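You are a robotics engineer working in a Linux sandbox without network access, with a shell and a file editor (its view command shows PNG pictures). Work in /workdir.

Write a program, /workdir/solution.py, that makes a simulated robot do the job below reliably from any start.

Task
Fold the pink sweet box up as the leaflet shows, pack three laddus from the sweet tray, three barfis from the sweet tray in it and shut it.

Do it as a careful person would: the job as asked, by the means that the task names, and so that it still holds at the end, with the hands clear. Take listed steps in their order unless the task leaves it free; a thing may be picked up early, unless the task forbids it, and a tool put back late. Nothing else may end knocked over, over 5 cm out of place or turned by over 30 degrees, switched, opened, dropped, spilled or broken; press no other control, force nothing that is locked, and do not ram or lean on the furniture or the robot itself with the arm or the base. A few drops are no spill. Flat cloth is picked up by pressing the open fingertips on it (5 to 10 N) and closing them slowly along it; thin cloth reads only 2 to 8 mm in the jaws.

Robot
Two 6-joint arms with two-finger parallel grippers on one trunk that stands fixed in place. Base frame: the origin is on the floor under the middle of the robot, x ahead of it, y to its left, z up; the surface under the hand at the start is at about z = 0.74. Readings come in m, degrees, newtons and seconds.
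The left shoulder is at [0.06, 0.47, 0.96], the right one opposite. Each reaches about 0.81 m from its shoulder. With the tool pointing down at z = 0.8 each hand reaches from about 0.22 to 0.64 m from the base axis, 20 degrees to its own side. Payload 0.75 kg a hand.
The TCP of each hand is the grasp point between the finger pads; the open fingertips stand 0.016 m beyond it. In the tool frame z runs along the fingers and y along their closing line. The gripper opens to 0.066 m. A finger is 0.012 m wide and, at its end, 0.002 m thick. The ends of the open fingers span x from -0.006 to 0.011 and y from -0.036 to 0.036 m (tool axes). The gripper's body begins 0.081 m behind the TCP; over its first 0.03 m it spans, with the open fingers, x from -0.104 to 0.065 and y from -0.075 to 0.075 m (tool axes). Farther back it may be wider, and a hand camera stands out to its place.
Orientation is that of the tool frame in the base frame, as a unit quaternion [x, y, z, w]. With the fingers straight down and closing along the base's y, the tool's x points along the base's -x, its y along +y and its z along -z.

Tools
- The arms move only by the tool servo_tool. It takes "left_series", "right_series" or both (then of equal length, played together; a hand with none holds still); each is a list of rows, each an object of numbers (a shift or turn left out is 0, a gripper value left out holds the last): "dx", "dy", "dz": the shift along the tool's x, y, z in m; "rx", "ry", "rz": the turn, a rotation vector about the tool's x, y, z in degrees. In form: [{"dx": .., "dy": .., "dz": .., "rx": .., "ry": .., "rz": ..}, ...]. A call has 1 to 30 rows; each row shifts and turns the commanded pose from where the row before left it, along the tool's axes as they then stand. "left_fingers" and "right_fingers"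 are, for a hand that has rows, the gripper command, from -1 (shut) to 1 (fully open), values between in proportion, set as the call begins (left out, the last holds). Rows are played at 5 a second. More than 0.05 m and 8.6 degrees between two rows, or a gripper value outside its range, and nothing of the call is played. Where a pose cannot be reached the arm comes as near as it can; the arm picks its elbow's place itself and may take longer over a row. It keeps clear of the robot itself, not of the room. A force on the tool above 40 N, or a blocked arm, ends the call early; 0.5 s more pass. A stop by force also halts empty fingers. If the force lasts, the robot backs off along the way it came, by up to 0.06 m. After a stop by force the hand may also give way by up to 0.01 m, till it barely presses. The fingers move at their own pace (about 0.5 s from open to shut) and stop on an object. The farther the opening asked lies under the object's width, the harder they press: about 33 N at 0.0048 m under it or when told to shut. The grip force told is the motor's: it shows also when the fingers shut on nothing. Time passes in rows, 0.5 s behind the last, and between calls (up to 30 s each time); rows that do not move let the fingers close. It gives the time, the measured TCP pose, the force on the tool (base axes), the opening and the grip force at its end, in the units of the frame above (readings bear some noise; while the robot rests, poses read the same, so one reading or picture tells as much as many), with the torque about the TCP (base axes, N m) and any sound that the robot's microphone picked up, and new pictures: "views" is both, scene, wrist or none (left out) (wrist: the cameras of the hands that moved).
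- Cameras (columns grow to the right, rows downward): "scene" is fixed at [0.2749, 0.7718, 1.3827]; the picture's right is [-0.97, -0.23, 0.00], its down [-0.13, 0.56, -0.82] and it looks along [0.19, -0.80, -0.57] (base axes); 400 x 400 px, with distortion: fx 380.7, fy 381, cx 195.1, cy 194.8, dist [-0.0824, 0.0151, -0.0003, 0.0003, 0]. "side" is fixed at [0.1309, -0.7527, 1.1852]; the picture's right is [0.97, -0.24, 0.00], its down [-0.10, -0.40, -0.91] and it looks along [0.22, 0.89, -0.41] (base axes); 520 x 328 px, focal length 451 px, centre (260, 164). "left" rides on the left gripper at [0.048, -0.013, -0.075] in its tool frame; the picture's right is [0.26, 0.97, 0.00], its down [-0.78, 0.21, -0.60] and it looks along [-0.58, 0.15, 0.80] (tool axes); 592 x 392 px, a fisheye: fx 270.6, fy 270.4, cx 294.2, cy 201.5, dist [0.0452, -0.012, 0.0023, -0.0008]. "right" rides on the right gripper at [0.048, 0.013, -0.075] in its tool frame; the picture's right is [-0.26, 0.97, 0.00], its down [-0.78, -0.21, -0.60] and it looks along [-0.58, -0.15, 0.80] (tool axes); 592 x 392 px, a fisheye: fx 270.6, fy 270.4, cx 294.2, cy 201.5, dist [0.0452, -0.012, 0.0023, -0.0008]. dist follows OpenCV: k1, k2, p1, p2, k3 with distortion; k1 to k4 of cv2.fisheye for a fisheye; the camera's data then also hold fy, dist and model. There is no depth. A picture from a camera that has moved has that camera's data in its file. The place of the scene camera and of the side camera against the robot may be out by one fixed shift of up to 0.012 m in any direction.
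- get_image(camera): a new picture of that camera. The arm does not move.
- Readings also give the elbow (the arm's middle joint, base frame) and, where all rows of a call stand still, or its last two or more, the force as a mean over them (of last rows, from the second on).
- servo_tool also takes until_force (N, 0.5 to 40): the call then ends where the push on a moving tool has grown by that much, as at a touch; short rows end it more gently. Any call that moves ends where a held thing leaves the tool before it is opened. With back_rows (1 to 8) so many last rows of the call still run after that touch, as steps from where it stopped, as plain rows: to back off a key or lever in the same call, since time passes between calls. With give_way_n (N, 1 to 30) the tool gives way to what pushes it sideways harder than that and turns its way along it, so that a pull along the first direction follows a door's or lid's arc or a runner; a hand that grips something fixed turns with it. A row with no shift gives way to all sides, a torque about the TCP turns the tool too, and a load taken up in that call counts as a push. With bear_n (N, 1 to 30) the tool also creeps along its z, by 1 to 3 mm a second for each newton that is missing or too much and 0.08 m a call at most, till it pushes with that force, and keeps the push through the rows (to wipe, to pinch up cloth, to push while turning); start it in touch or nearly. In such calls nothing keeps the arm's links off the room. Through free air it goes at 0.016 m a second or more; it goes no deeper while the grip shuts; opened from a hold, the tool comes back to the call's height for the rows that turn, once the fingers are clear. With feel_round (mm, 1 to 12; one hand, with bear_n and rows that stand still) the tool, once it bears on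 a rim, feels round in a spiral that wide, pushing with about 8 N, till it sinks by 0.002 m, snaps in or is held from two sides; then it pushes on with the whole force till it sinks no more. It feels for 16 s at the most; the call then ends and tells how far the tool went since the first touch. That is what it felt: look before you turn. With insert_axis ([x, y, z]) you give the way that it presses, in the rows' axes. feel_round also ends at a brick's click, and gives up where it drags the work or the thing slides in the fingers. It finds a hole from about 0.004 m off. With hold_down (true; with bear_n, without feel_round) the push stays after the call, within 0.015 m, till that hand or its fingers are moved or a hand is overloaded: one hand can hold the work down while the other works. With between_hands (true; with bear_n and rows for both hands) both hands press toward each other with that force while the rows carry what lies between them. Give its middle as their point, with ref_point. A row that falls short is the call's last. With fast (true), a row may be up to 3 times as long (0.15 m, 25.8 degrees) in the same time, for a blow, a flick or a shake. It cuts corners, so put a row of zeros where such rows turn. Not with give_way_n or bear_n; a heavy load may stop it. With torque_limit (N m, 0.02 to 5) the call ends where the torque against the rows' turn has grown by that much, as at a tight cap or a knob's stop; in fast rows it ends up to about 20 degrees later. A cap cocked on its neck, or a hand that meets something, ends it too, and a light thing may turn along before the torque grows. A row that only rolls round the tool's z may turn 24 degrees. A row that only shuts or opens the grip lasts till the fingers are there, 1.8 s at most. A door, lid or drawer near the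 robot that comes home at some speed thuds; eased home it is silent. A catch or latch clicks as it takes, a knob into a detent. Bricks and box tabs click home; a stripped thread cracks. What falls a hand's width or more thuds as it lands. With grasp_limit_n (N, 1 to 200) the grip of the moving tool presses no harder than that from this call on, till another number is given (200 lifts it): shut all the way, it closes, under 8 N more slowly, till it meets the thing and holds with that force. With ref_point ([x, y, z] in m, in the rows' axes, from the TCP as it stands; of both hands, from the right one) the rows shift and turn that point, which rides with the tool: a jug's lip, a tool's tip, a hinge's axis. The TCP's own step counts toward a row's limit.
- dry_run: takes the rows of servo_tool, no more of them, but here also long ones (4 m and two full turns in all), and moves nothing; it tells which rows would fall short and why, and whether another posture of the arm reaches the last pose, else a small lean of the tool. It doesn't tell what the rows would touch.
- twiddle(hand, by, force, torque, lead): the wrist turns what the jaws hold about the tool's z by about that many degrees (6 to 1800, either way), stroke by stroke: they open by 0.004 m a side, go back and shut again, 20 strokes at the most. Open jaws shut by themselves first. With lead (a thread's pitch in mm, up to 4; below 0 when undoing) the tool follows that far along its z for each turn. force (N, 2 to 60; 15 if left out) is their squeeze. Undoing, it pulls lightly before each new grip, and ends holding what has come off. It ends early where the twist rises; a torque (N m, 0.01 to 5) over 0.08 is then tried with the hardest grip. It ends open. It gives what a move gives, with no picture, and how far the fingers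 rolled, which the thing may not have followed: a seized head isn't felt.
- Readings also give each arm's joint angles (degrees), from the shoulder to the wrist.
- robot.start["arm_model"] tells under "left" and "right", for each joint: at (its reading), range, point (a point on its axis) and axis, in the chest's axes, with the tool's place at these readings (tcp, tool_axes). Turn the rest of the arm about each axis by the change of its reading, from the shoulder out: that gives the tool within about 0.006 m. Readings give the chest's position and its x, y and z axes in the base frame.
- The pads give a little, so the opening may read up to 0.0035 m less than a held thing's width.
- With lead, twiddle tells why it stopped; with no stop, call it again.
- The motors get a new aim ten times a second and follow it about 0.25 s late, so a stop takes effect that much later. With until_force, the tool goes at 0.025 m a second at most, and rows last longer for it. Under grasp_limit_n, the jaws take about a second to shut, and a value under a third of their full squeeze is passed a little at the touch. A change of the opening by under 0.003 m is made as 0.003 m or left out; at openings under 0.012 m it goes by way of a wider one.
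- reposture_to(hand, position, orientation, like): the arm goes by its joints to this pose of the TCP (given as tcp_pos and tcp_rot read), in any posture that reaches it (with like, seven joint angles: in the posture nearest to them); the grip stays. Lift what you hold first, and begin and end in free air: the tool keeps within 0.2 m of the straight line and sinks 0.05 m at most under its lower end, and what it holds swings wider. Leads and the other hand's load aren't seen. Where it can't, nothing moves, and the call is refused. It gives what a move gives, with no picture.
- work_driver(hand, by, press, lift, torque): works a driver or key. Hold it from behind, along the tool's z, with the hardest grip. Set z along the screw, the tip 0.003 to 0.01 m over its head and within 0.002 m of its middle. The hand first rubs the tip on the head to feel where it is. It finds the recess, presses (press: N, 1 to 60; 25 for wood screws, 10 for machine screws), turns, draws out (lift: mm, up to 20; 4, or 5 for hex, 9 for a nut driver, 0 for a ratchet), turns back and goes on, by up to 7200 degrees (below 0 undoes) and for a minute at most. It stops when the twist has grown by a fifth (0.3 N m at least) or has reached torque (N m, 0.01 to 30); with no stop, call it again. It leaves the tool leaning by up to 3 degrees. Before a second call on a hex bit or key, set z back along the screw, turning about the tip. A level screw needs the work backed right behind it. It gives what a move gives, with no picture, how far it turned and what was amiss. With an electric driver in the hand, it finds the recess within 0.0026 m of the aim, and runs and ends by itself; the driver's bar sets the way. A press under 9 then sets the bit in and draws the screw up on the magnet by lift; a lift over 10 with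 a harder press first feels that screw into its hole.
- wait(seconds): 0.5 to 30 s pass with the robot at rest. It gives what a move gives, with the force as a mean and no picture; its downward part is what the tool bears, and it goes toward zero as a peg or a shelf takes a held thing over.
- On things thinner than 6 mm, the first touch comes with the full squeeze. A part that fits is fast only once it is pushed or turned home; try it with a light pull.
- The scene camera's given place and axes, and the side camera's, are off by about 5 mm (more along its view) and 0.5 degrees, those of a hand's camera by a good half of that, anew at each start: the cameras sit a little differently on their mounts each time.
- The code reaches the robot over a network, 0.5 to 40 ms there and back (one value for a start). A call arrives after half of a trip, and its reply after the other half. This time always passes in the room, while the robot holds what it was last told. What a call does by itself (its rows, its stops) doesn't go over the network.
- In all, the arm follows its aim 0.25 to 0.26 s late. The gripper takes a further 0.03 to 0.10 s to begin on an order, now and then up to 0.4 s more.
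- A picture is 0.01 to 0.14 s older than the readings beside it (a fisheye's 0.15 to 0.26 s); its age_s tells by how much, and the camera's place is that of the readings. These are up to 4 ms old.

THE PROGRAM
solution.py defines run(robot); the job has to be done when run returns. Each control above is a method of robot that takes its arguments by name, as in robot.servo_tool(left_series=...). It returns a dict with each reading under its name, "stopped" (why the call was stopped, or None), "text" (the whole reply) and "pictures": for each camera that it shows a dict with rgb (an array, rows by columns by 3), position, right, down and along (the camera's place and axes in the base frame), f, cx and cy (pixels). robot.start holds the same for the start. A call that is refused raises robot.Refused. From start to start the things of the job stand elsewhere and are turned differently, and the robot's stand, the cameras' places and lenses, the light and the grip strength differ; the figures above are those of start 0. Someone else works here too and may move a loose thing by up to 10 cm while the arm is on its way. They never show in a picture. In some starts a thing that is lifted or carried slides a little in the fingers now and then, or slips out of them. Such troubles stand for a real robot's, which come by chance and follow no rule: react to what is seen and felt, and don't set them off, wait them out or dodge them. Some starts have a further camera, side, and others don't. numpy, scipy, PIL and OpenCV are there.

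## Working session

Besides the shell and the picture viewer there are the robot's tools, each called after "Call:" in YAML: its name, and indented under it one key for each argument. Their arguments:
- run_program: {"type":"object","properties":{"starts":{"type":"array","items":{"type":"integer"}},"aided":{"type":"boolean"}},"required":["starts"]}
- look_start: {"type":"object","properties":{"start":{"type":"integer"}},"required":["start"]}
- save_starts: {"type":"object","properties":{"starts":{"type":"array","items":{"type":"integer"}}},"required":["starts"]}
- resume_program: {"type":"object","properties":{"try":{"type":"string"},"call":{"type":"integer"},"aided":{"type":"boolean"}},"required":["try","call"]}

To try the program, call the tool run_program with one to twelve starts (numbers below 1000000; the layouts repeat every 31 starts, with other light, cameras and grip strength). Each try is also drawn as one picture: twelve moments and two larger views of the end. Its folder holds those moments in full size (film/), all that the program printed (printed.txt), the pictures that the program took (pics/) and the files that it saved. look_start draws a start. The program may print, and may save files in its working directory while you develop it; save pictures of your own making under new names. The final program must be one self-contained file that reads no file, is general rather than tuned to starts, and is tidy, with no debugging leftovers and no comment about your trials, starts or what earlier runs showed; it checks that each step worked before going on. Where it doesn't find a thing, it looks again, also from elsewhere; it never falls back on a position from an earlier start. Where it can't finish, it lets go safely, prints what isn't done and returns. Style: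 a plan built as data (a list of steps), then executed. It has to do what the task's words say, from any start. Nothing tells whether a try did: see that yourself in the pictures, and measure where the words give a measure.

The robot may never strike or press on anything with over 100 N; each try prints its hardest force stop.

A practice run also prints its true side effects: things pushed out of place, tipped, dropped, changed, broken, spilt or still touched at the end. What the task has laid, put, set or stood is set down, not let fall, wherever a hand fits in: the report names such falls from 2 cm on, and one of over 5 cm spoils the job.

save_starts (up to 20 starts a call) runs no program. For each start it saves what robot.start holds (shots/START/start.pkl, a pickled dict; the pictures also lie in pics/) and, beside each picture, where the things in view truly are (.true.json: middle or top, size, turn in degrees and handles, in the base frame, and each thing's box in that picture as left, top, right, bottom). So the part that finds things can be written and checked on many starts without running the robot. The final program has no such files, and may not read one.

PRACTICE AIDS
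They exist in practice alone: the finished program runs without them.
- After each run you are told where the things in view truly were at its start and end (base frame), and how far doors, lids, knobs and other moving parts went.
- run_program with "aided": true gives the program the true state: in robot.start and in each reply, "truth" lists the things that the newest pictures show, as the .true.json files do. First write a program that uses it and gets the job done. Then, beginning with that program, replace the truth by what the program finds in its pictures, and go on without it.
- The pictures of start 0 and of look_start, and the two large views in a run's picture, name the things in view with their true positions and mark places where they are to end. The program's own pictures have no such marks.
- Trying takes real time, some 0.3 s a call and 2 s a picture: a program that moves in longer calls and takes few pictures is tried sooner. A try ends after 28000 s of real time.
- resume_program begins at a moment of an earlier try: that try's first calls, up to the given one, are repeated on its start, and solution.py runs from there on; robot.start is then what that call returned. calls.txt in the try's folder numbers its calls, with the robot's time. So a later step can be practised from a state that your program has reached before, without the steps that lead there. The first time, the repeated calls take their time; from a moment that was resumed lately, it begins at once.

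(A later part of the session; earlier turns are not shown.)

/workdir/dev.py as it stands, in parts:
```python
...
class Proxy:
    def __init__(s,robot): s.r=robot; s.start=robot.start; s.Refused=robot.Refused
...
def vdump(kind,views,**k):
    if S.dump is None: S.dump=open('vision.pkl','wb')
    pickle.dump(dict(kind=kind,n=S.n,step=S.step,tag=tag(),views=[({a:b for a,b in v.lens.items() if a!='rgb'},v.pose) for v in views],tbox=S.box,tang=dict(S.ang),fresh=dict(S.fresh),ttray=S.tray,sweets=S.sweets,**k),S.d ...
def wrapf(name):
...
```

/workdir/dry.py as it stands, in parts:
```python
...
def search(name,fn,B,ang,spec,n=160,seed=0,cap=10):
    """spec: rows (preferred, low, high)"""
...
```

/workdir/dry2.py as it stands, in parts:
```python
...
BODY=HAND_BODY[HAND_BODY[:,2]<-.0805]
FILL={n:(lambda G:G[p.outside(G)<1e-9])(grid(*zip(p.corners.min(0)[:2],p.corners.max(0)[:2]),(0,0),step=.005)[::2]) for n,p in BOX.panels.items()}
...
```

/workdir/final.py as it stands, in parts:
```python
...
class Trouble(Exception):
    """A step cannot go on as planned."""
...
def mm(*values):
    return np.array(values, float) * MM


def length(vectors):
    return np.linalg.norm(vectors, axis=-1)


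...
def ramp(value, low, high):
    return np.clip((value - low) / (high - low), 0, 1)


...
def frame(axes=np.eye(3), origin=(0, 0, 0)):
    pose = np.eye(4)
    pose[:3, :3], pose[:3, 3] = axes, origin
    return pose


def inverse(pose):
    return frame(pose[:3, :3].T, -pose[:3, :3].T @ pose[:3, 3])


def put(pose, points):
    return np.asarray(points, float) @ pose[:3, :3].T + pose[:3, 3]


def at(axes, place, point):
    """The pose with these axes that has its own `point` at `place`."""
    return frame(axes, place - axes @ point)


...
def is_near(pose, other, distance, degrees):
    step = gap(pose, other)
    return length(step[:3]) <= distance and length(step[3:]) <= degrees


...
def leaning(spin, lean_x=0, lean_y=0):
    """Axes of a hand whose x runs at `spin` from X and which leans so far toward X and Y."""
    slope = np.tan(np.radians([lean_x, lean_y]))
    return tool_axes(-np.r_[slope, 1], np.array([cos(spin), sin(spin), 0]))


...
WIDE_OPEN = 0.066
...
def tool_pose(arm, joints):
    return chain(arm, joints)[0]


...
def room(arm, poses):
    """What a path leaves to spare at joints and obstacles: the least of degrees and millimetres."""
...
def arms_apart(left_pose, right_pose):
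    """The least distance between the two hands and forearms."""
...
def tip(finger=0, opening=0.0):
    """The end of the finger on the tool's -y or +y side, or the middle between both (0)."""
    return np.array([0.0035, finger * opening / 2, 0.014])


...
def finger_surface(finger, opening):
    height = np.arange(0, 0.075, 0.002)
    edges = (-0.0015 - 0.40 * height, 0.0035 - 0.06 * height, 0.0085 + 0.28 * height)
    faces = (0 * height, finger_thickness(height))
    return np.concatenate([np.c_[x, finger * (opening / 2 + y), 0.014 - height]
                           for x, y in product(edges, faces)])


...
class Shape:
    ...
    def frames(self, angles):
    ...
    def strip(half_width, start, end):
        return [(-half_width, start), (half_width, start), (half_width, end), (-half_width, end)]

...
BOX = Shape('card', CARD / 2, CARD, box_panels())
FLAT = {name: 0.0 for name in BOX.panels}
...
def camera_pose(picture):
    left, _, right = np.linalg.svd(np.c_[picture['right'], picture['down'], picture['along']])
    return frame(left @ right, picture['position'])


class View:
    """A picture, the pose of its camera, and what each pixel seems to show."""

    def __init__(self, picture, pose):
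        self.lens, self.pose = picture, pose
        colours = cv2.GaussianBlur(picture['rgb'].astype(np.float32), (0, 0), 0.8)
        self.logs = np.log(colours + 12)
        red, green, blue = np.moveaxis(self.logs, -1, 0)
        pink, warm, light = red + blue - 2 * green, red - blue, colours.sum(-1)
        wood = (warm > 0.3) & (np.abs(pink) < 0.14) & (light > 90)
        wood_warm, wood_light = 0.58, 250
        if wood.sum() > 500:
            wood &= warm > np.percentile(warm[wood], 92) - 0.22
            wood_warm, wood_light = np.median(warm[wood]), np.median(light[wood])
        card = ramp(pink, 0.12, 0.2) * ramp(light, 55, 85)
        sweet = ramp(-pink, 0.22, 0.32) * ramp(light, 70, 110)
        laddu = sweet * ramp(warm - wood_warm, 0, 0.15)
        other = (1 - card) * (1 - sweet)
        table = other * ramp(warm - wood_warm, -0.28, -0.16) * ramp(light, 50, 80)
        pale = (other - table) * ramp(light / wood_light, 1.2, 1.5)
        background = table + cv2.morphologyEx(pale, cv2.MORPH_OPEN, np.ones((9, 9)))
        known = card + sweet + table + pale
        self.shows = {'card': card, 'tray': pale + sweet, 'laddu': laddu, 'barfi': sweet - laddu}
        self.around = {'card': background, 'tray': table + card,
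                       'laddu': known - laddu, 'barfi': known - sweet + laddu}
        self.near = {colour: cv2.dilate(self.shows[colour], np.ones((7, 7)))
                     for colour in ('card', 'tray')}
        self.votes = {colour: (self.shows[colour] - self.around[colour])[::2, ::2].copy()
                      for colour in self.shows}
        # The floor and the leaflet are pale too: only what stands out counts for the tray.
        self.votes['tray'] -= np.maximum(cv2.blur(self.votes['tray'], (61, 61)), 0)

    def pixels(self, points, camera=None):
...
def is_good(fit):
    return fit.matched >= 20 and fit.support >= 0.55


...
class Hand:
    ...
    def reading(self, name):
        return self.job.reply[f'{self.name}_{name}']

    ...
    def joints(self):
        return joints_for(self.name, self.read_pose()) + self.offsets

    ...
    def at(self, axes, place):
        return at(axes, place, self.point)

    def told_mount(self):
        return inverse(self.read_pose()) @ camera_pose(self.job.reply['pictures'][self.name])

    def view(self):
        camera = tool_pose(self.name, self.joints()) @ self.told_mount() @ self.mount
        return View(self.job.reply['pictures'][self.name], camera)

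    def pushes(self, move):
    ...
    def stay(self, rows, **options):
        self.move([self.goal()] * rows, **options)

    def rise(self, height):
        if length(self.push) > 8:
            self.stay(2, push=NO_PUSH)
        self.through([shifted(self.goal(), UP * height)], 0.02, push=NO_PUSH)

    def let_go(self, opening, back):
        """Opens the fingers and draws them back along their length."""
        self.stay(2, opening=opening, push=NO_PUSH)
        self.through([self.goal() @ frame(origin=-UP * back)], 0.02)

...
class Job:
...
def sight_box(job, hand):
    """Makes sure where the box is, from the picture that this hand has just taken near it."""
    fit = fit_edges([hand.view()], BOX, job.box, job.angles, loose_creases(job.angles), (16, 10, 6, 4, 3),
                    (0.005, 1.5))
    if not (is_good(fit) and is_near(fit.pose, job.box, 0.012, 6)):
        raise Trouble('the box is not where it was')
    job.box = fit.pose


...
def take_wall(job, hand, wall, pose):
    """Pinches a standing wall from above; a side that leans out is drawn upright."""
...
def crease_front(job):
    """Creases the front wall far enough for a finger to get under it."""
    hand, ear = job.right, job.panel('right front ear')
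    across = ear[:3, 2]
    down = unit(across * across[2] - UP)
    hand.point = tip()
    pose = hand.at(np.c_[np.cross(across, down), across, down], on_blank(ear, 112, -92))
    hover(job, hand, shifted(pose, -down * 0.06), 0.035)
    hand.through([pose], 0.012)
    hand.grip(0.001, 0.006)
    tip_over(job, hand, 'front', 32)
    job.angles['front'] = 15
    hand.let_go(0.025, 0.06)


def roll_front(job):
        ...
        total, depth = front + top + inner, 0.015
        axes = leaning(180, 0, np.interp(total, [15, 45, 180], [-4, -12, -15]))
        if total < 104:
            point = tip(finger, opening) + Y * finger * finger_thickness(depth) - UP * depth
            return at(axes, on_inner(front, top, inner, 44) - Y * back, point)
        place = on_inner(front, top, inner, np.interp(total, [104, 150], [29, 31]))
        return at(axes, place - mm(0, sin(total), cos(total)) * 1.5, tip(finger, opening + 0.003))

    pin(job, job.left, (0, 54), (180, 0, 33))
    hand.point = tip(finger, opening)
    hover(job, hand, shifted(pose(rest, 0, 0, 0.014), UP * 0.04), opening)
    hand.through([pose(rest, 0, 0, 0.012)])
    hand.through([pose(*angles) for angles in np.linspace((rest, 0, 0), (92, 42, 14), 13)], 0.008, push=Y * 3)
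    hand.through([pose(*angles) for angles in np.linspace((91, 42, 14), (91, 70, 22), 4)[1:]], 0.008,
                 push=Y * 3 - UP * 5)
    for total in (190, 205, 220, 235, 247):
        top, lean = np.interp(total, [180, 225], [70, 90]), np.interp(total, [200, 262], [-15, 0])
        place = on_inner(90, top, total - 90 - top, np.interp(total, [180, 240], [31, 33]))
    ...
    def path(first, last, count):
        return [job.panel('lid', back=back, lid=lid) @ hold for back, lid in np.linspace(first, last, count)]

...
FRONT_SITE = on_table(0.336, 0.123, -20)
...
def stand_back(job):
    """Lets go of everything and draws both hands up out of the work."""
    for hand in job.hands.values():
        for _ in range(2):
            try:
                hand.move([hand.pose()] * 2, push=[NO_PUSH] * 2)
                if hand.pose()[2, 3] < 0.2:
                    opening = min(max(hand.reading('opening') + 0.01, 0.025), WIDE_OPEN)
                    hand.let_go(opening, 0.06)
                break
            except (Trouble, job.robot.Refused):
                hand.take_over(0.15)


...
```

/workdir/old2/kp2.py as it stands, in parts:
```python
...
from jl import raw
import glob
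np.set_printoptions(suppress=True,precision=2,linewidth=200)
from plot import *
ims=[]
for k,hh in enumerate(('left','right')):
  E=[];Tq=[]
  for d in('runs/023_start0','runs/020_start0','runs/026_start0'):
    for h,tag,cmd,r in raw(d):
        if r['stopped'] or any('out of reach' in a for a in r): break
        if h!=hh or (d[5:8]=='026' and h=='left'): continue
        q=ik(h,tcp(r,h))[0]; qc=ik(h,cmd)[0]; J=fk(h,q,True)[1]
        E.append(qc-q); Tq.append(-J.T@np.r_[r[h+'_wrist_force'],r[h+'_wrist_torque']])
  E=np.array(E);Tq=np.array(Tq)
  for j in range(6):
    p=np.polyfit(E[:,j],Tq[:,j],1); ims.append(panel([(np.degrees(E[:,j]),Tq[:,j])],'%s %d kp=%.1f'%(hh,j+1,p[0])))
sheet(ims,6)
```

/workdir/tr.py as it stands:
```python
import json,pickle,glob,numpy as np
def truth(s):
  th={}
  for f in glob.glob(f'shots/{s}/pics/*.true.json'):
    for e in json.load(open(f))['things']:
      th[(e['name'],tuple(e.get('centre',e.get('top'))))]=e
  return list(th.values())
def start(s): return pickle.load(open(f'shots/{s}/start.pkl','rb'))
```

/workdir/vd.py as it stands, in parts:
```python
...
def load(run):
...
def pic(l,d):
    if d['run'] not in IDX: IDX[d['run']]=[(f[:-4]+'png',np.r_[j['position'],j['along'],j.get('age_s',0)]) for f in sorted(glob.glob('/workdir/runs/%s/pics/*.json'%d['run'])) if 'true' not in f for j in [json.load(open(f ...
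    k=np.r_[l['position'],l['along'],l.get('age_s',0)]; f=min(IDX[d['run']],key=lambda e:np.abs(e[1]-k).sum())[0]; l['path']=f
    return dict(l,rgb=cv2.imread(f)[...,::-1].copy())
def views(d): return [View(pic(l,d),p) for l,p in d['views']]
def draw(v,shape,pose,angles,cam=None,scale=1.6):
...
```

View /workdir/v/m.png

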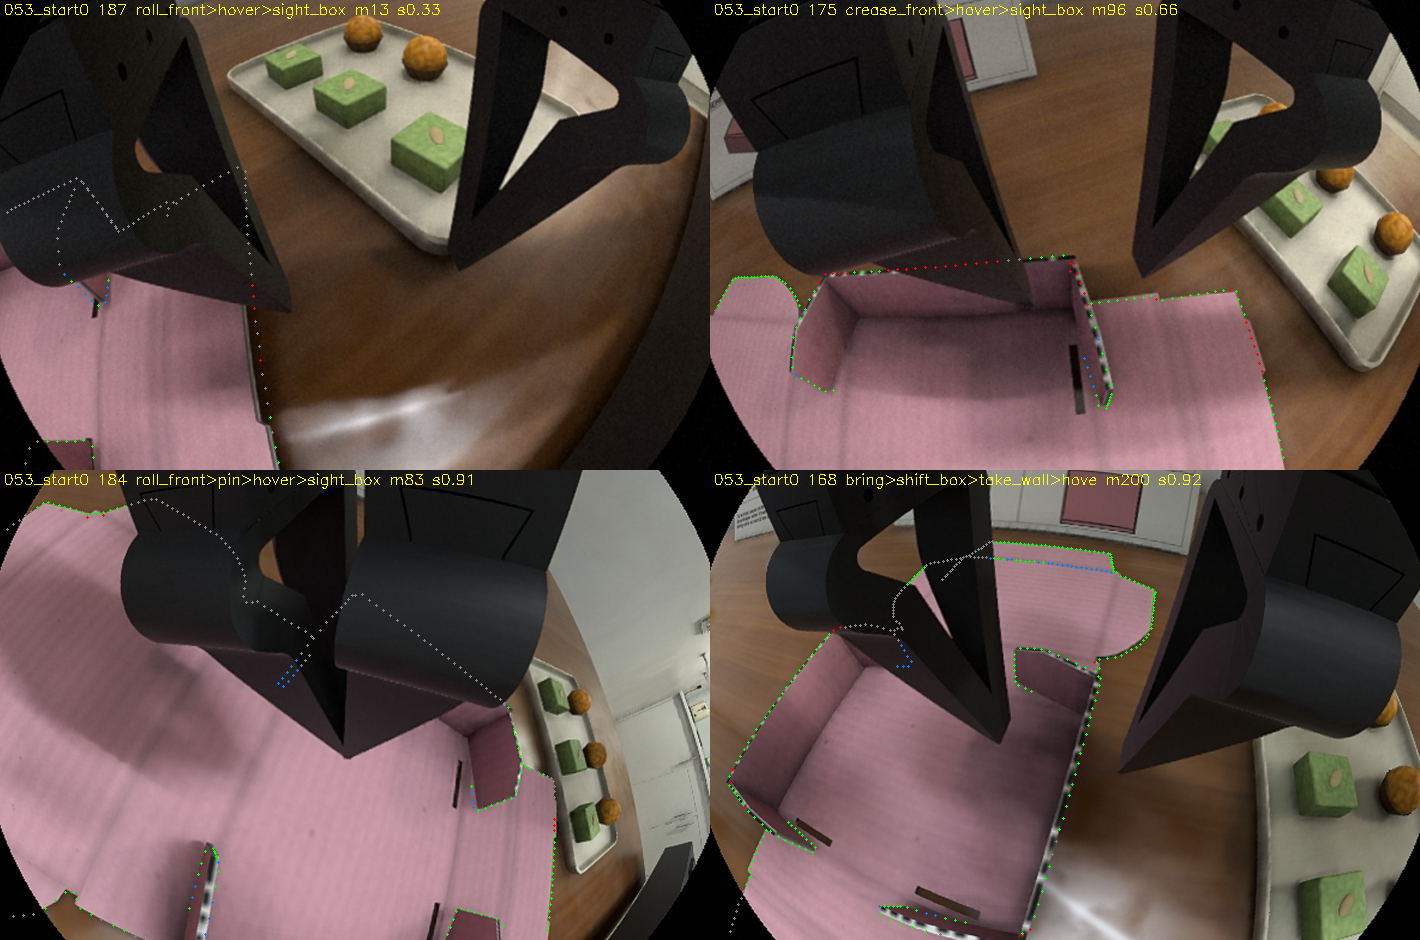

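```bash
cd /workdir && cat > /tmp/f.py <<'P'
import sys; sys.path.insert(0,'/workdir')
from vd import *
D=load('053'); job=pickle.load(open('/workdir/runs/053_start0/state_183.pkl','rb'))[4]
import tr; s=tr.start(0)
ims=[]
for n,h,w in((187,'right',.0536),(175,'right',.0348),(184,'left',0),(168,'left',.0377)):
    d=[d for d in D if d['n']==n][0]; v=views(d)[0]; H=job.hands[h]
    T=frame(Rotation.from_quat(s[h+'_tcp_rot']).as_matrix(),s[h+'_tcp_pos']); M=inverse(T)@camera_pose(s['pictures'][h])@H.mount
    im=cv2.resize((255*(v.lens['rgb'][...,::-1]/255)**.5).astype(np.uint8),None,fx=2,fy=2,interpolation=cv2.INTER_CUBIC)
    for f in(-1,1):
        for p in v.pixels(finger_surface(f,w),M): cv2.circle(im,tuple(np.int32(p*2+.5)),1,(0,255,0),-1)
        for p in v.pixels(np.array([[.0085,f*w/2,.016],[-.0015,f*w/2,.016]]),M): cv2.circle(im,tuple(np.int32(p*2+.5)),2,(0,0,255),-1)
    ims.append(cv2.rotate(im,cv2.ROTATE_180)[100:560,200:900])
cv2.imwrite('v/m.png',np.vstack([np.hstack(ims[:2]),np.hstack(ims[2:])]))
P
python /tmp/f.py
```

```text
(no output)
```

View /workdir/v/m.png

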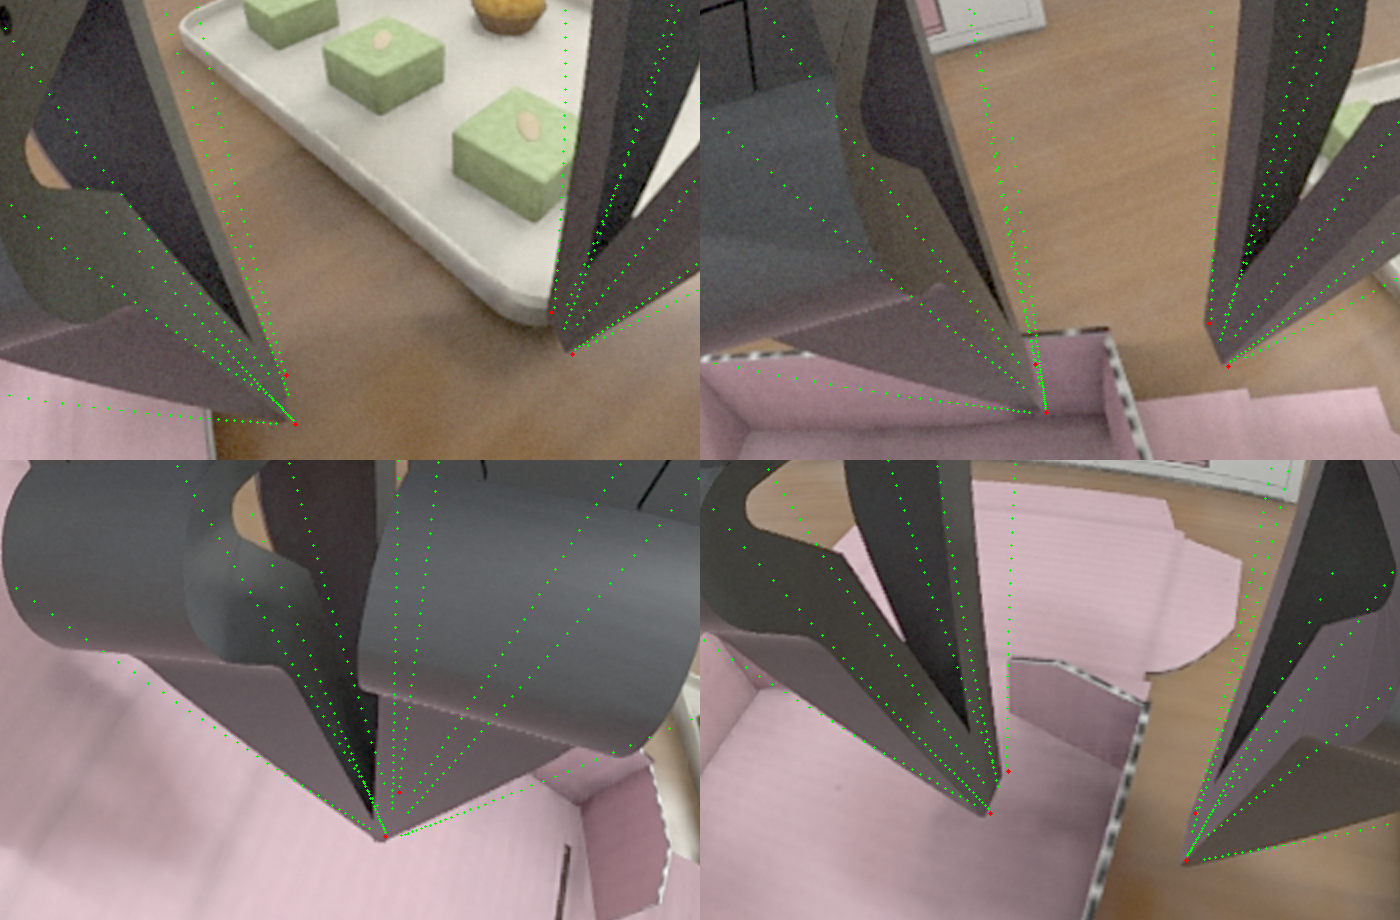

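```bash
cd /workdir && python - <<'P'
def sub(f,*pairs):
    s=open('src/'+f).read()
    for a,b in zip(pairs[::2],pairs[1::2]):
        assert s.count(a)==1,(f,a,s.count(a)); s=s.replace(a,b)
    open('src/'+f,'w').write(s)
open('ed.py','w').write('''import glob
def sub(f,*pairs):
    f=glob.glob('/workdir/src/'+f+'*')[0]; s=open(f).read()
    for a,b in zip(pairs[::2],pairs[1::2]):
        assert s.count(a)==1,(f,a,s.count(a)); s=s.replace(a,b)
    open(f,'w').write(s)
def redef(f,name,new):
    """replaces a top-level def"""
    import re
    f=glob.glob('/workdir/src/'+f+'*')[0]; s=open(f).read()
    m=re.search(r'^def %s\\(.*?(?=^\\S|\\Z)'%name,s,re.S|re.M); assert m,name
    body=m.group(0); tail=body[len(body.rstrip('\\n')):]
    open(f,'w').write(s[:m.start()]+new.strip('\\n')+(tail if new.strip() else '')+s[m.end():])
''')
from ed import *
sub('d',"""    def __init__(self, picture, pose):
        self.lens, self.pose = picture, pose
""","""    def __init__(self, picture, pose, fingers=()):
        self.lens, self.pose, self.fingers = picture, pose, fingers
        free = np.ones(picture['rgb'].shape[:2], np.float32)
        for finger in fingers:
            cv2.fillConvexPoly(free, cv2.convexHull(np.int32(self.pixels(finger))), 0)
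""",
"card = ramp(pink, 0.12, 0.2) * ramp(light, 55, 85)","card = free * ramp(pink, 0.12, 0.2) * ramp(light, 55, 85)",
"sweet = ramp(-pink,","sweet = free * ramp(-pink,",
"other = (1 - card)","other = free * (1 - card)")
sub('e',"""        camera = tool_pose(self.name, self.joints()) @ self.told_mount() @ self.mount
        return View(self.job.reply['pictures'][self.name], camera)
""","""        tool = tool_pose(self.name, self.joints())
        fingers = [put(tool, finger_surface(finger, self.reading('opening'))) for finger in (-1, 1)]
        return View(self.job.reply['pictures'][self.name], tool @ self.told_mount() @ self.mount, fingers)
""")
sub('f',"""    if not (is_good(fit) and is_near(fit.pose, job.box, 0.012, 6)):
        raise Trouble('the box is not where it was')
    job.box = fit.pose
""","""    if is_good(fit) and is_near(fit.pose, job.box, 0.012, 6):
        job.box = fit.pose
    elif not any(length(each.push) > 8 for each in job.hands.values()):
        raise Trouble('the box is not where it was')
""")
sub('j',"""                    opening = min(max(hand.reading('opening') + 0.01, 0.025), WIDE_OPEN)
                    hand.let_go(opening, 0.06)
""","""                    opening = hand.reading('opening')
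                    hand.let_go(min(opening + 0.012, WIDE_OPEN) if opening > 0.0008 else 0, 0.06)
""")
s=open('dev.py').read()
s=s.replace("if a!='rgb'},v.pose) for v in views]","if a!='rgb'},v.pose,[f.astype('f4') for f in v.fingers]) for v in views]")
open('dev.py','w').write(s)
s=open('vd.py').read()
s=s.replace("[View(pic(l,d),p) for l,p in d['views']]","[View(pic(l,d),*p) for l,*p in d['views']]")
open('vd.py','w').write(s)
P
./stub "tries=1"
```

```text
(no output)
```

Call:
resume_program:
  try: "053_start0"
  call: 183
  aided: true

```text
start 0: the program ran to its end; ended at 508 s after 25 calls; force stops 1, the hardest at 45 N; side effects: none; picture: runs/054_start0/film.png
truly, at the start (base frame, m): pink sweet box middle [0.381, 0.105, 0.741], turned -58.0 degrees; laddu middle [0.314, -0.228, 0.76], turned -97.0 degrees; pink sweet box inside top [0.383, 0.106, 0.743], turned -58.0 degrees; laddu middle [0.464, -0.22, 0.76], turned -177.0 degrees; laddu middle [0.389, -0.224, 0.76], turned -137.0 degrees; barfi middle [0.46, -0.144, 0.754], turned 89.0 degrees; barfi middle [0.385, -0.148, 0.754], turned 94.0 degrees; barfi middle [0.31, -0.152, 0.754], turned 99.0 degrees; sweet tray middle [0.387, -0.186, 0.747], turned 93.0 degrees; pink sweet box front wall middle [0.304, 0.056, 0.741], turned to -0.0 degrees (shut 90.0, open 0.0); pink sweet box wall top middle [0.282, 0.043, 0.741], turned to -0.0 degrees (shut 90.0, open 0.0); pink sweet box inner wall middle [0.26, 0.029, 0.741], turned to 0.0 degrees (shut 90.0, open 0.0); pink sweet box left front ear middle [0.241, 0.152, 0.741], turned to -0.0 degrees (shut 90.0, open 0.0); pink sweet box left side middle [0.321, 0.202, 0.741], turned to 0.0 degrees (shut 90.0, open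 0.0); pink sweet box right front ear middle [0.362, -0.041, 0.741], turned to -0.0 degrees (shut 90.0, open 0.0); pink sweet box right side middle [0.442, 0.008, 0.741], turned to 0.0 degrees (shut 90.0, open 0.0)
truly, at the end (base frame, m): pink sweet box middle [0.362, 0.17, 0.742], turned -23.0 degrees; laddu middle [0.312, -0.226, 0.76], turned -98.0 degrees; pink sweet box inside top [0.362, 0.172, 0.743], turned -23.0 degrees; laddu middle [0.462, -0.222, 0.76], turned -179.0 degrees; laddu middle [0.387, -0.224, 0.76], turned -138.0 degrees; barfi middle [0.46, -0.146, 0.754], turned 88.0 degrees; barfi middle [0.385, -0.148, 0.754], turned 93.0 degrees; barfi middle [0.31, -0.15, 0.754], turned 98.0 degrees; pink sweet box left back ear middle [0.322, 0.263, 0.77], turned to 81.1 degrees (shut 90.0, open 0.0); pink sweet box left side middle [0.272, 0.209, 0.763], turned to 74.9 degrees (shut 90.0, open 0.0); pink sweet box inner wall middle [0.325, 0.086, 0.809], turned to 1.5 degrees (shut 90.0, open 0.0); pink sweet box left front ear middle [0.271, 0.137, 0.771], turned to 87.6 degrees (shut 90.0, open 0.0); pink sweet box back wall middle [0.398, 0.254, 0.741], turned to -0.0 degrees (shut 90.0, open 0.0); pink sweet box wall top middle [0.325, 0.085, 0.783], turned to 33.9 degrees (shut 90.0, open 0.0); pink sweet box right back ear middle [0.458, 0.207, 0.769], turned to 76.0 degrees (shut 90.0, open 0.0); sweet tray middle [0.386, -0.186, 0.747], turned 92.0 degrees
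truly, parts that move: pink sweet box front wall turns from 90 (shut) to 0 (open) degrees: -0 at the start, -0 to 103.2 on the way, 57.8 at the end; pink sweet box wall top turns from 90 (shut) to 0 (open) degrees: -0 at the start, -0 to 64 on the way, 33.9 at the end; pink sweet box inner wall turns from 90 (shut) to 0 (open) degrees: 0 at the start, 0 to 12.1 on the way, 1.5 at the end; pink sweet box left front ear turns from 90 (shut) to 0 (open) degrees: -0 at the start, -0 to 147.5 on the way, 87.6 at the end; pink sweet box left side turns from 90 (shut) to 0 (open) degrees: 0 at the start, 0 to 90.5 on the way, 74.9 at the end; pink sweet box right front ear turns from 90 (shut) to 0 (open) degrees: -0 at the start, -0 to 148 on the way, 87.2 at the end; pink sweet box right side turns from 90 (shut) to 0 (open) degrees: 0 at the start, 0 to 89.5 on the way, 75.2 at the end; pink sweet box left back ear turns from 90 (shut) to 0 (open) degrees: -1 at the start, -1 to 137.8 on the way, 81.1 at the end
Could not fold up the front wall and roll it in: stopped in row 2 (right hand): the force on the tool passed its limit at 45 N (the readings are from after the stop); the commanded pose is now the measured one.
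Not done: fold up the front wall and roll it in; lock the front wall; fold up the back wall; fold the lid's flaps; pack laddu number 1; pack laddu number 2; pack laddu number 3; pack barfi number 1; pack barfi number 2; pack barfi number 3; shut the box; put the tray back
```

```bash
cd /workdir && ./sm
```

```text
=== 12 fold up the front wall and roll it in @183
196 489s roll_front R3 e0.9,15.5,42.2 F-0,-8,32 o22.6/2  feL148 {'right hand out of reach, appro': 'row 3 (row 3: joint 2 at its end (1 is at the shou
197 490s roll_front R19 e1.3,21.0,46.0 F0,-7,2 o0.0/0  in5 top64 fr98 feR140 feL135 {'stopped': 'stopped in row 2 (right hand): the force on the tool 
!! TROUBLE stopped in row 2 (right hand): the force on the tool passed its limit at 45 N (the readings are from after the stop); the commanded pose is
   fit_box (366,182,-23.2) err 4.5,12.4,-0.2 m258 s0.51 0.1s
   fit_box (367,185,-23.4) err 5.2,15.3,-0.4 m247 s0.48 0.1s
   fit_box (416,342,168.1) err 54.1,172.2,-168.9 m79 s0.19 0.1s
   fit_box (313,175,89.8) err -49.4,5.1,112.8 m42 s0.10 0.1s
   fit_box (387,228,-24.6) err 24.5,58.0,-1.6 m131 s0.34 0.1s
   fit_box (387,228,-24.8) err 24.8,58.0,-1.8 m134 s0.34 0.1s
   fit_box (423,337,164.1) err 61.4,167.2,-172.9 m106 s0.23 0.1s
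   fit_box (323,198,65.6) err -39.1,27.8,88.6 m148 s0.41 0.1s
   fit_box (362,173,-23.6) err 0.2,3.3,-0.6 m389 s0.69 0.1s
   fit_box (362,173,-23.2) err 0.4,2.8,-0.2 m544 s0.90 fr 57/? in 39/1.5 2.2s
END 208 508s cpu 5 {'fr': 58, 'top': 34, 'in': 2, 'feL': 88, 'sL': 75, 'feR': 87, 'sR': 75, 'beL': 81, 'wL': 0, 'bk': 0, 'lid': 0, 'beR': 76, 'tk': 0,
```

```bash
cd /workdir && ./st 054 12 12 190 | grep -v fit_box; grep -n "def roll" -A36 exp/ops.py | cut -c1-210; grep -h "roll\|fold\|wall " runs/041*/log.txt | head -30 | cut -c1-150
```

```text
=== 12 fold up the front wall and roll it in @183
184 469s roll_front>pin>hover>swing L8 e1.4,0.9,-1.1 F-2,0,-0  beR76 sR83 feL84 
    sight_box (344,130,-23.5) moved -0.4,1.2,-0.2 err -0.3,5.3,-0.5 m81 s0.91
185 471s roll_front>pin L7 e4.2,-1.0,2.0 F-0,1,3 [344,125,741,-23] 
186 472s roll_front>pin L3 e4.3,-0.9,1.4 F2,1,20 [344,126,741,-23] 
187 475s roll_front>hover>swing R11 e2.1,0.3,-2.3 F0,-3,1 o53.6/0 [343,126,741,-23] 
    sight_box (342,129,-23.1) moved -1.4,-1.7,0.3 err -0.7,2.6,-0.1 m10 s1.00
188 477s roll_front R5 e0.5,-1.3,-0.4 F1,-2,1 o53.6/0  fr15 
189 482s roll_front R26 e1.0,-0.6,2.2 F-1,-9,3 o53.3/0  in12 top26 fr102 feR148 feL138 
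190 484s roll_front R3 e0.9,2.4,8.1 F0,-10,11 o52.9/0  top52 feL141 
191 484s roll_front R2 e0.8,0.3,12.1 F-1,-17,20 o38.5/0  top54 feR142 
192 485s roll_front R2 e0.8,1.7,20.3 F-0,-24,27 o38.1/0 [344,127,741,-23] feL143 
193 486s roll_front R2 e0.8,5.7,28.2 F-0,-18,29 o32.9/0  top56 feR145 
194 488s roll_front R2 e0.8,11.0,34.3 F-0,-11,31 o28.1/0  feL146 
195 488s roll_front R1 e0.9,15.2,37.6 F0,-6,30 o22.6/2  in9 top61 feR147 
196 489s roll_front R3 e0.9,15.5,42.2 F-0,-8,32 o22.6/2  feL148 {'right hand out of reach, appro': 'row 3 (row 3: joint 2 at its end (1 is at the shoulder); short by 0.004 m and 1.0 degrees)
197 490s roll_front R19 e1.3,21.0,46.0 F0,-7,2 o0.0/0  in5 top64 fr98 feR140 feL135 {'stopped': 'stopped in row 2 (right hand): the force on the tool passed its limit at 45 N (the readings a
!! TROUBLE stopped in row 2 (right hand): the force on the tool passed its limit at 45 N (the readings are from after the stop); the commanded pose is now the measured one roll_front
198 491s stand_back L2 e14.4,-3.3,17.4 F-0,0,-2 [344,128,741,-23] feR137 
199 492s stand_back>let_go L2 e14.8,-3.4,17.8 F0,1,-3  
200 493s stand_back>let_go L3 e14.7,-2.6,17.5 F3,0,-2  
201 494s stand_back R2 e-0.7,5.6,8.3 F1,2,1 o0.0/0 [349,140,741,-23] top48 fr95 feR110 feL110 
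202 495s stand_back>let_go R2 e-0.7,5.6,8.7 F-0,0,0 o0.0/0 [349,141,741,-23] feR108 feL108 
203 496s stand_back>let_go R3 e-0.7,2.5,7.1 F0,0,-1 o0.0/0 [362,170,742,-23] in2 top34 sR75 fr58 feR87 
204 499s inspect>watch L12 e4.3,-1.1,12.9 F3,0,-1 o65.5/0 R12 e-0.7,0.2,4.6 F2,2,0 o65.9/0  sL75 feL88 
205 502s inspect>watch L6 e4.9,2.8,13.2 F-2,0,-1 o65.5/0 R6 e2.4,-0.9,2.5 F-1,-3,-2 o65.9/0  
206 505s inspect>watch L8 e1.5,-3.0,1.6 F-3,-1,-1 o65.5/0 R8 e2.1,-1.0,1.4 F0,-1,1 o65.9/0  
207 506s inspect>watch L5 e0.6,-1.2,1.4 F3,0,-0 o65.5/0 R5 e-1.4,1.8,0.8 F2,2,-1 o65.9/0  
208 508s watch  
END 208 508s cpu 5 {'fr': 58, 'top': 34, 'in': 2, 'feL': 88, 'sL': 75, 'feR': 87, 'sR': 75, 'beL': 81, 'wL': 0, 'bk': 0, 'lid': 0, 'beR': 76, 'tk': 0, 'wR': 0}
147:def roll(g,H,rest=15,spin=180,w=.054,r=31):
148-    sd=np.sign(axes(g,spin)[:,1]@g.B[:3,1]); tp=H.point=tip(sd,w); deep=15; Y=g.B[:3,1]
149-    def pose(f,t,i,back=0):
150-        a=f+t+i; Rl=axes(g,spin,0,np.interp(a,[15,45,180],[-4,-12,-15]))
151-        if a<104:
152-            y,z=chain_yz(f,t,i,44); return at(Rl,BP(g,0,y-back,z),tp+[0,sd*(.003+.39*deep*mm),-deep*mm])
153-        y,z=chain_yz(f,t,i,np.interp(a,[104,150],[44-deep,r])); n=np.array([-np.sin(rad(a)),-np.cos(rad(a))])
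154-        return at(Rl,BP(g,0,y+1.5*n[0],z+1.5*n[1]),tp+[0,sd*.0015,0])
155-    g.swing(H,up(pose(rest,0,0,14),.04),f=w,tag='roll over')
156-    g.play(H,dense(H,[pose(rest,0,0,12)]),tag='roll down')
157-    st=lambda u:(rest+(92-rest)*u,42*u,14*u)
158-    g.play(H,dense(H,[pose(*st(u)) for u in np.linspace(0,1,13)],.008),push=Y*3,tag='wall'); g.expect(front=92)
159-    g.play(H,dense(H,[pose(91,42+28*u,14+8*u) for u in(.33,.67,1)],.008),push=-UP*5+Y*3,tag='top',views='wrist'); g.expect(front=92)
160-    for a in(190,205,220,235,247):
161-        t=np.interp(a,[180,225],[70,90]); y,z=chain_yz(90,t,a-90-t,np.interp(a,[180,240],[r,r+2])); ly=np.interp(a,[200,262],[-15,0])
162-        wd=(y+70.4)/np.cos(rad(ly))*mm; H.point=tip(sd,wd)
163-        g.play(H,dense(H,[at(axes(g,spin,0,ly),BP(g,0,y,z),H.point)],.006),f=wd,push=-UP*np.interp(a,[190,235],[7,16]),tag='inner%d'%a)
164-    H.point=tip(-sd,wd); T=at(axes(g,spin),BP(g,0,-70.4,9),H.point)
165-    g.play(H,dense(H,[T],.003),push=-UP*18,tag='deep')
166-    H.point=tip(0,0); T=at(axes(g,spin),BP(g,0,-65.6,9),H.point)
167-    g.play(H,dense(H,[T,T,T],.003),f=0,push=-UP*2,tag='squeeze')
168-    g.expect(front=90)
169-    g.wait(2)
170-    g.play(H,[H.goal()]*2,f=.025,push=UP*0,tag='let go'); rise(g,H,.06)
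171-def pinch(g,H,name,xy,flip=1,w=.035,tilt=0,high=.06):
172-    """take the panel at the blank point xy from above"""
173-    F=g.B@panel_frames(g.ang)[name]; p=put(F,[xy[0]*mm,xy[1]*mm,0]); y=F[:3,2]*flip
174-    z=unit(-UP+y*(y@UP)); Rl=np.c_[np.cross(y,z),y,z]@ry(rad(tilt)); tp=H.point=tip(0,0)
175-    g.swing(H,at(Rl,p-z*high,tp),f=w,tag='grip over')
176-    g.go(H,at(Rl,p,tp),step=.012,tag='grip down')
177-    g.play(H,[H.goal()]*3,f=0,tag='grip')
178-    return inv(g.B)@H.goal()
179-def tip_over(g,H,K,name,top,hold=8,F=6):
180-    c,ax=hinge(g,name); A=np.arange(0,top+.1,top/10); T=lambda a:frame(rotv(-ax*rad(a)),c-rotv(-ax*rad(a))@c)@g.B@K
181-    H.point=put(inv(T(0)),c+ax*((T(0)[:3,3]-c)@ax))
182-    g.play(H,[T(a) for a in A],push=[-UP*F*min(1,a/8) for a in A],tag='tip'); g.expect(**{name:top})
183-    g.wait(hold)
137 r roll over e-1.2,-1.7,-1.8|0.3 F-1,-2,0 o53.6 0.1 346,115,741,-25  
138 r roll down e-0.3,-0.0,-1.2|0.3 F-2,-2,0 o53.6 0.0 346,115,741,-25  
139 r wall e2.3,1.2,4.9|0.9 F-3,-5,2 o53.6 0.1 347,117,741,-25 inner=12 top=48 front=85 fearR=92 fearL=89 
```

```bash
cd /workdir
cat > /tmp/k.py <<'P'
import sys; sys.path.insert(0,'/workdir')
from dry2 import *
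B=FRONT_SITE
ang=dict(FLAT,**{n:88 for n in BOX.panels if 'ear' in n or 'side' in n},front=90,top=20)
fr=BOX.frames(ang); cl=cKDTree(np.concatenate([put(B@fr[n],FILL[n]) for n in fr]))
for x in(0,-20):
  R=[B@at(leaning(180,0,ly),mm(x,y,z),tip(1,w)) for ly,y,z,w in((-4,-165,10,.054),(-12,-100,70,.054),(-15,-36,68,.054),(-5,-50,22,.022),(0,-61,9,.01))]
  print('R room',round(room('right',R)))
  for spin in(-90,90):
    for y in(0,25):
        print(x,spin,y,[(ly,round(room('left',[T])),round(1e3*min(arms_apart(T,r) for r in R)),round(1e3*cl.query(put(T,BODY))[0].min())) for ly in(0,10,20,30,40) for T in[B@at(leaning(spin,3,ly),mm(-92,y,22),tip())]])
T=B@at(leaning(180,0,33),mm(0,54,3),tip()); print(round(1e3*min(arms_apart(T,r) for r in R)))
P
python /tmp/k.py
```

```text
R room 3
0 -90 0 [(0, 12, 7, 31), (10, 7, 7, 40), (20, 6, 7, 49), (30, 5, 18, 40), (40, 9, 30, 14)]
0 -90 25 [(0, 13, 5, 34), (10, 10, 10, 52), (20, 11, 25, 57), (30, 14, 30, 43), (40, 14, 38, 14)]
0 90 0 [(0, 12, 2, 19), (10, 8, 2, 33), (20, 5, 2, 48), (30, 7, 4, 44), (40, 9, 15, 34)]
0 90 25 [(0, 13, 3, 28), (10, 11, 1, 42), (20, 12, 5, 57), (30, 13, 22, 52), (40, 13, 34, 50)]
R room -10
-20 -90 0 [(0, 12, 4, 31), (10, 7, 5, 40), (20, 6, 5, 49), (30, 5, 10, 40), (40, 9, 10, 14)]
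-20 -90 25 [(0, 13, 6, 34), (10, 10, 9, 52), (20, 11, 10, 57), (30, 14, 11, 43), (40, 14, 25, 14)]
-20 90 0 [(0, 12, 3, 19), (10, 8, 3, 33), (20, 5, 2, 48), (30, 7, 3, 44), (40, 9, 7, 34)]
-20 90 25 [(0, 13, 4, 28), (10, 11, 2, 42), (20, 12, 4, 57), (30, 13, 10, 52), (40, 13, 16, 50)]
34
```

```bash
cd /workdir && python - <<'P'
from ed import *
sub('h',"""    pin(job, job.left, (0, 54), (180, 0, 33))
""","""    take_wall(job, job.left, 'left side', at(leaning(-90, 3, 32), mm(-91, 25, WALL_GRIP_HEIGHT), tip()))
    job.angles['left side'] = 90
    job.left.stay(2, push=-UP * 12)
""","""    hand.let_go(0.025, 0.06)
    job.left.rise(0.08)
""","""    hand.let_go(0.025, 0.06)
    job.left.let_go(0.025, 0.06)
""")
P
./stub "tries=1,stop=14"
```

```text
(no output)
```

Call:
resume_program:
  try: "053_start0"
  call: 183
  aided: true

```text
start 0: the program ran to its end; ended at 506 s after 22 calls; force stops 0; side effects: none; picture: runs/055_start0/film.png
truly, at the start (base frame, m): pink sweet box middle [0.381, 0.105, 0.741], turned -58.0 degrees; laddu middle [0.314, -0.228, 0.76], turned -97.0 degrees; pink sweet box inside top [0.383, 0.106, 0.743], turned -58.0 degrees; laddu middle [0.464, -0.22, 0.76], turned -177.0 degrees; laddu middle [0.389, -0.224, 0.76], turned -137.0 degrees; barfi middle [0.46, -0.144, 0.754], turned 89.0 degrees; barfi middle [0.385, -0.148, 0.754], turned 94.0 degrees; barfi middle [0.31, -0.152, 0.754], turned 99.0 degrees; sweet tray middle [0.387, -0.186, 0.747], turned 93.0 degrees; pink sweet box front wall middle [0.304, 0.056, 0.741], turned to -0.0 degrees (shut 90.0, open 0.0); pink sweet box wall top middle [0.282, 0.043, 0.741], turned to -0.0 degrees (shut 90.0, open 0.0); pink sweet box inner wall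 middle [0.26, 0.029, 0.741], turned to 0.0 degrees (shut 90.0, open 0.0); pink sweet box left front ear middle [0.241, 0.152, 0.741], turned to -0.0 degrees (shut 90.0, open 0.0); pink sweet box left side middle [0.321, 0.202, 0.741], turned to 0.0 degrees (shut 90.0, open 0.0); pink sweet box right front ear middle [0.362, -0.041, 0.741], turned to -0.0 degrees (shut 90.0, open 0.0); pink sweet box right side middle [0.442, 0.008, 0.741], turned to 0.0 degrees (shut 90.0, open 0.0)
truly, at the end (base frame, m): pink sweet box middle [0.349, 0.126, 0.742], turned -23.0 degrees; laddu middle [0.312, -0.226, 0.76], turned -98.0 degrees; pink sweet box inside top [0.35, 0.127, 0.743], turned -23.0 degrees; laddu middle [0.462, -0.222, 0.76], turned -179.0 degrees; laddu middle [0.387, -0.224, 0.76], turned -138.0 degrees; barfi middle [0.46, -0.146, 0.754], turned 88.0 degrees; barfi middle [0.385, -0.148, 0.754], turned 93.0 degrees; barfi middle [0.31, -0.15, 0.754], turned 98.0 degrees; pink sweet box left back ear middle [0.313, 0.218, 0.767], turned to 78.1 degrees (shut 90.0, open 0.0); pink sweet box left side middle [0.263, 0.163, 0.764], turned to 82.7 degrees (shut 90.0, open 0.0); pink sweet box wall top middle [0.312, 0.037, 0.78], turned to 46.8 degrees (shut 90.0, open 0.0); pink sweet box inner wall middle [0.32, 0.056, 0.791], turned to 62.6 degrees (shut 90.0, open 0.0); pink sweet box left lid wing middle [0.325, 0.333, 0.742], turned to 0.4 degrees (shut 90.0, open 0.0); pink sweet box back wall middle [0.385, 0.21, 0.742], turned to -0.0 degrees (shut 90.0, open 0.0); pink sweet box lid middle [0.419, 0.29, 0.741], turned to 0.0 degrees (shut 90.0, open 0.0); pink sweet box right back ear middle [0.442, 0.165, 0.767], turned to 75.9 degrees (shut 90.0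, open 0.0)
truly, parts that move: pink sweet box front wall turns from 90 (shut) to 0 (open) degrees: -0 at the start, -0 to 90 on the way, 51.2 at the end; pink sweet box wall top turns from 90 (shut) to 0 (open) degrees: -0 at the start, -0 to 90.4 on the way, 46.8 at the end; pink sweet box inner wall turns from 90 (shut) to 0 (open) degrees: 0 at the start, 0 to 111.5 on the way, 62.6 at the end; pink sweet box left front ear turns from 90 (shut) to 0 (open) degrees: -0 at the start, -0 to 89.6 on the way, 84.5 at the end; pink sweet box left side turns from 90 (shut) to 0 (open) degrees: 0 at the start, 0 to 92 on the way, 82.7 at the end; pink sweet box right front ear turns from 90 (shut) to 0 (open) degrees: -0 at the start, -0 to 97.3 on the way, 82.5 at the end; pink sweet box right side turns from 90 (shut) to 0 (open) degrees: 0 at the start, 0 to 92.1 on the way, 90.2 at the end; pink sweet box left back ear turns from 90 (shut) to 0 (open) degrees: 81.1 at the start, 78.1 to 81.1 on the way, 78.1 at the end
Could not fold up the front wall and roll it in: it does not look right afterwards.
Not done: fold up the front wall and roll it in; lock the front wall; fold up the back wall; fold the lid's flaps; pack laddu number 1; pack laddu number 2; pack laddu number 3; pack barfi number 1; pack barfi number 2; pack barfi number 3; shut the box; put the tray back
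```

```bash
cd /workdir && ./st 055 12 13
```

```text
=== 12 fold up the front wall and roll it in @183
184 470s roll_front>take_wall>hover>swing L14 e0.2,0.3,-2.0 F1,0,0 o37.7/0  feL84 fr15 beR76 
    sight_box (343,128,-23.6) moved -0.6,-1.2,-0.3 err -0.5,2.8,-0.6 m56 s0.93
185 472s roll_front>take_wall L8 e-0.1,0.4,-0.4 F-2,1,1 o37.7/0  
186 474s roll_front>take_wall>grip L3 e0.5,-0.0,-0.5 F-2,1,1 o1.9/33  sL91 beL78 fr13 
187 475s roll_front L2 e1.5,0.5,-1.4 F2,-1,12 o1.9/33 [345,125,741,-24] 
188 477s roll_front>hover>swing R11 e2.6,0.5,-1.2 F0,-1,1 o53.6/0  
    sight_box (343,126,-23.4) moved -0.5,-1.8,0.2 err -2.1,1.1,0.6 m10 s0.20
189 479s roll_front R5 e-0.3,-1.3,-0.3 F0,-3,1 o53.6/0  
190 485s roll_front R26 e2.7,2.2,5.0 F0,-6,4 o53.6/0 [348,131,741,-22] in12 top56 fr80 feR88 feL89 
191 486s roll_front R3 e2.1,2.5,2.6 F1,-1,5 o54.0/0  top86 in14 feR90 
192 487s roll_front R2 e1.7,-1.6,1.3 F0,-6,9 o41.1/0  top90 in19 feR96 
193 488s roll_front R2 e1.8,0.9,5.1 F0,-6,14 o39.2/4  top85 in31 feR97 sR92 
194 490s roll_front R2 e1.0,-2.0,-5.4 F1,-0,2 o34.8/1 [347,129,741,-23] in71 fr86 top74 feR90 {'stopped': 'stopped in row 2 (right hand): the held thing left the tool; th
195 491s roll_front R1 e-0.2,-2.8,-3.6 F0,3,0 o34.8/1 [345,127,742,-23] in68 
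196 492s roll_front R2 e-0.3,-2.4,-2.5 F-2,-3,4 o26.6/1 [344,127,741,-24] in75 top79 
197 493s roll_front R1 e-0.3,-1.5,-1.4 F-0,-3,4 o21.5/2 [344,127,742,-24] in83 fr88 
198 494s roll_front R3 e-0.1,-2.1,-1.8 F-1,-1,3 o21.5/2 [344,126,742,-24] in88 top77 
199 496s roll_front R5 e0.5,-2.2,-1.7 F0,7,-7 o8.1/33 [343,125,743,-24,t1] fr90 in111 top69 sR90 
200 498s roll_front>wait [344,125,743,-24,t1] 
201 499s roll_front>let_go R2 e1.0,4.2,13.2 F0,5,-0 o25.5/2 [343,125,742,-25,t1] in87 fr87 top66 
202 501s roll_front>let_go R3 e1.7,-0.6,10.7 F-0,0,-1 o24.4/0 [345,127,743,-23,t1] in63 top47 fr51 feR82 
203 502s roll_front>let_go L2 e8.2,-1.2,10.3 F-0,-0,-3 o24.8/0 [347,126,742,-23] sL83 feL85 
204 503s roll_front>let_go L3 e7.2,0.4,9.0 F0,0,-2 o24.8/0 [349,126,742,-23] 
205 506s watch  
   fit_box (351,131,-23.0) err 1.7,4.9,0.0 m509 s0.88 fr 46/? in 36/62.6 2.1s
END 205 506s cpu 3 {'fr': 51, 'top': 47, 'in': 63, 'feL': 84, 'sL': 83, 'feR': 82, 'sR': 90, 'beL': 78, 'wL': 0, 'bk': 0, 'lid': 0, 'beR': 76, 'tk': 0, 'wR': 0}
```

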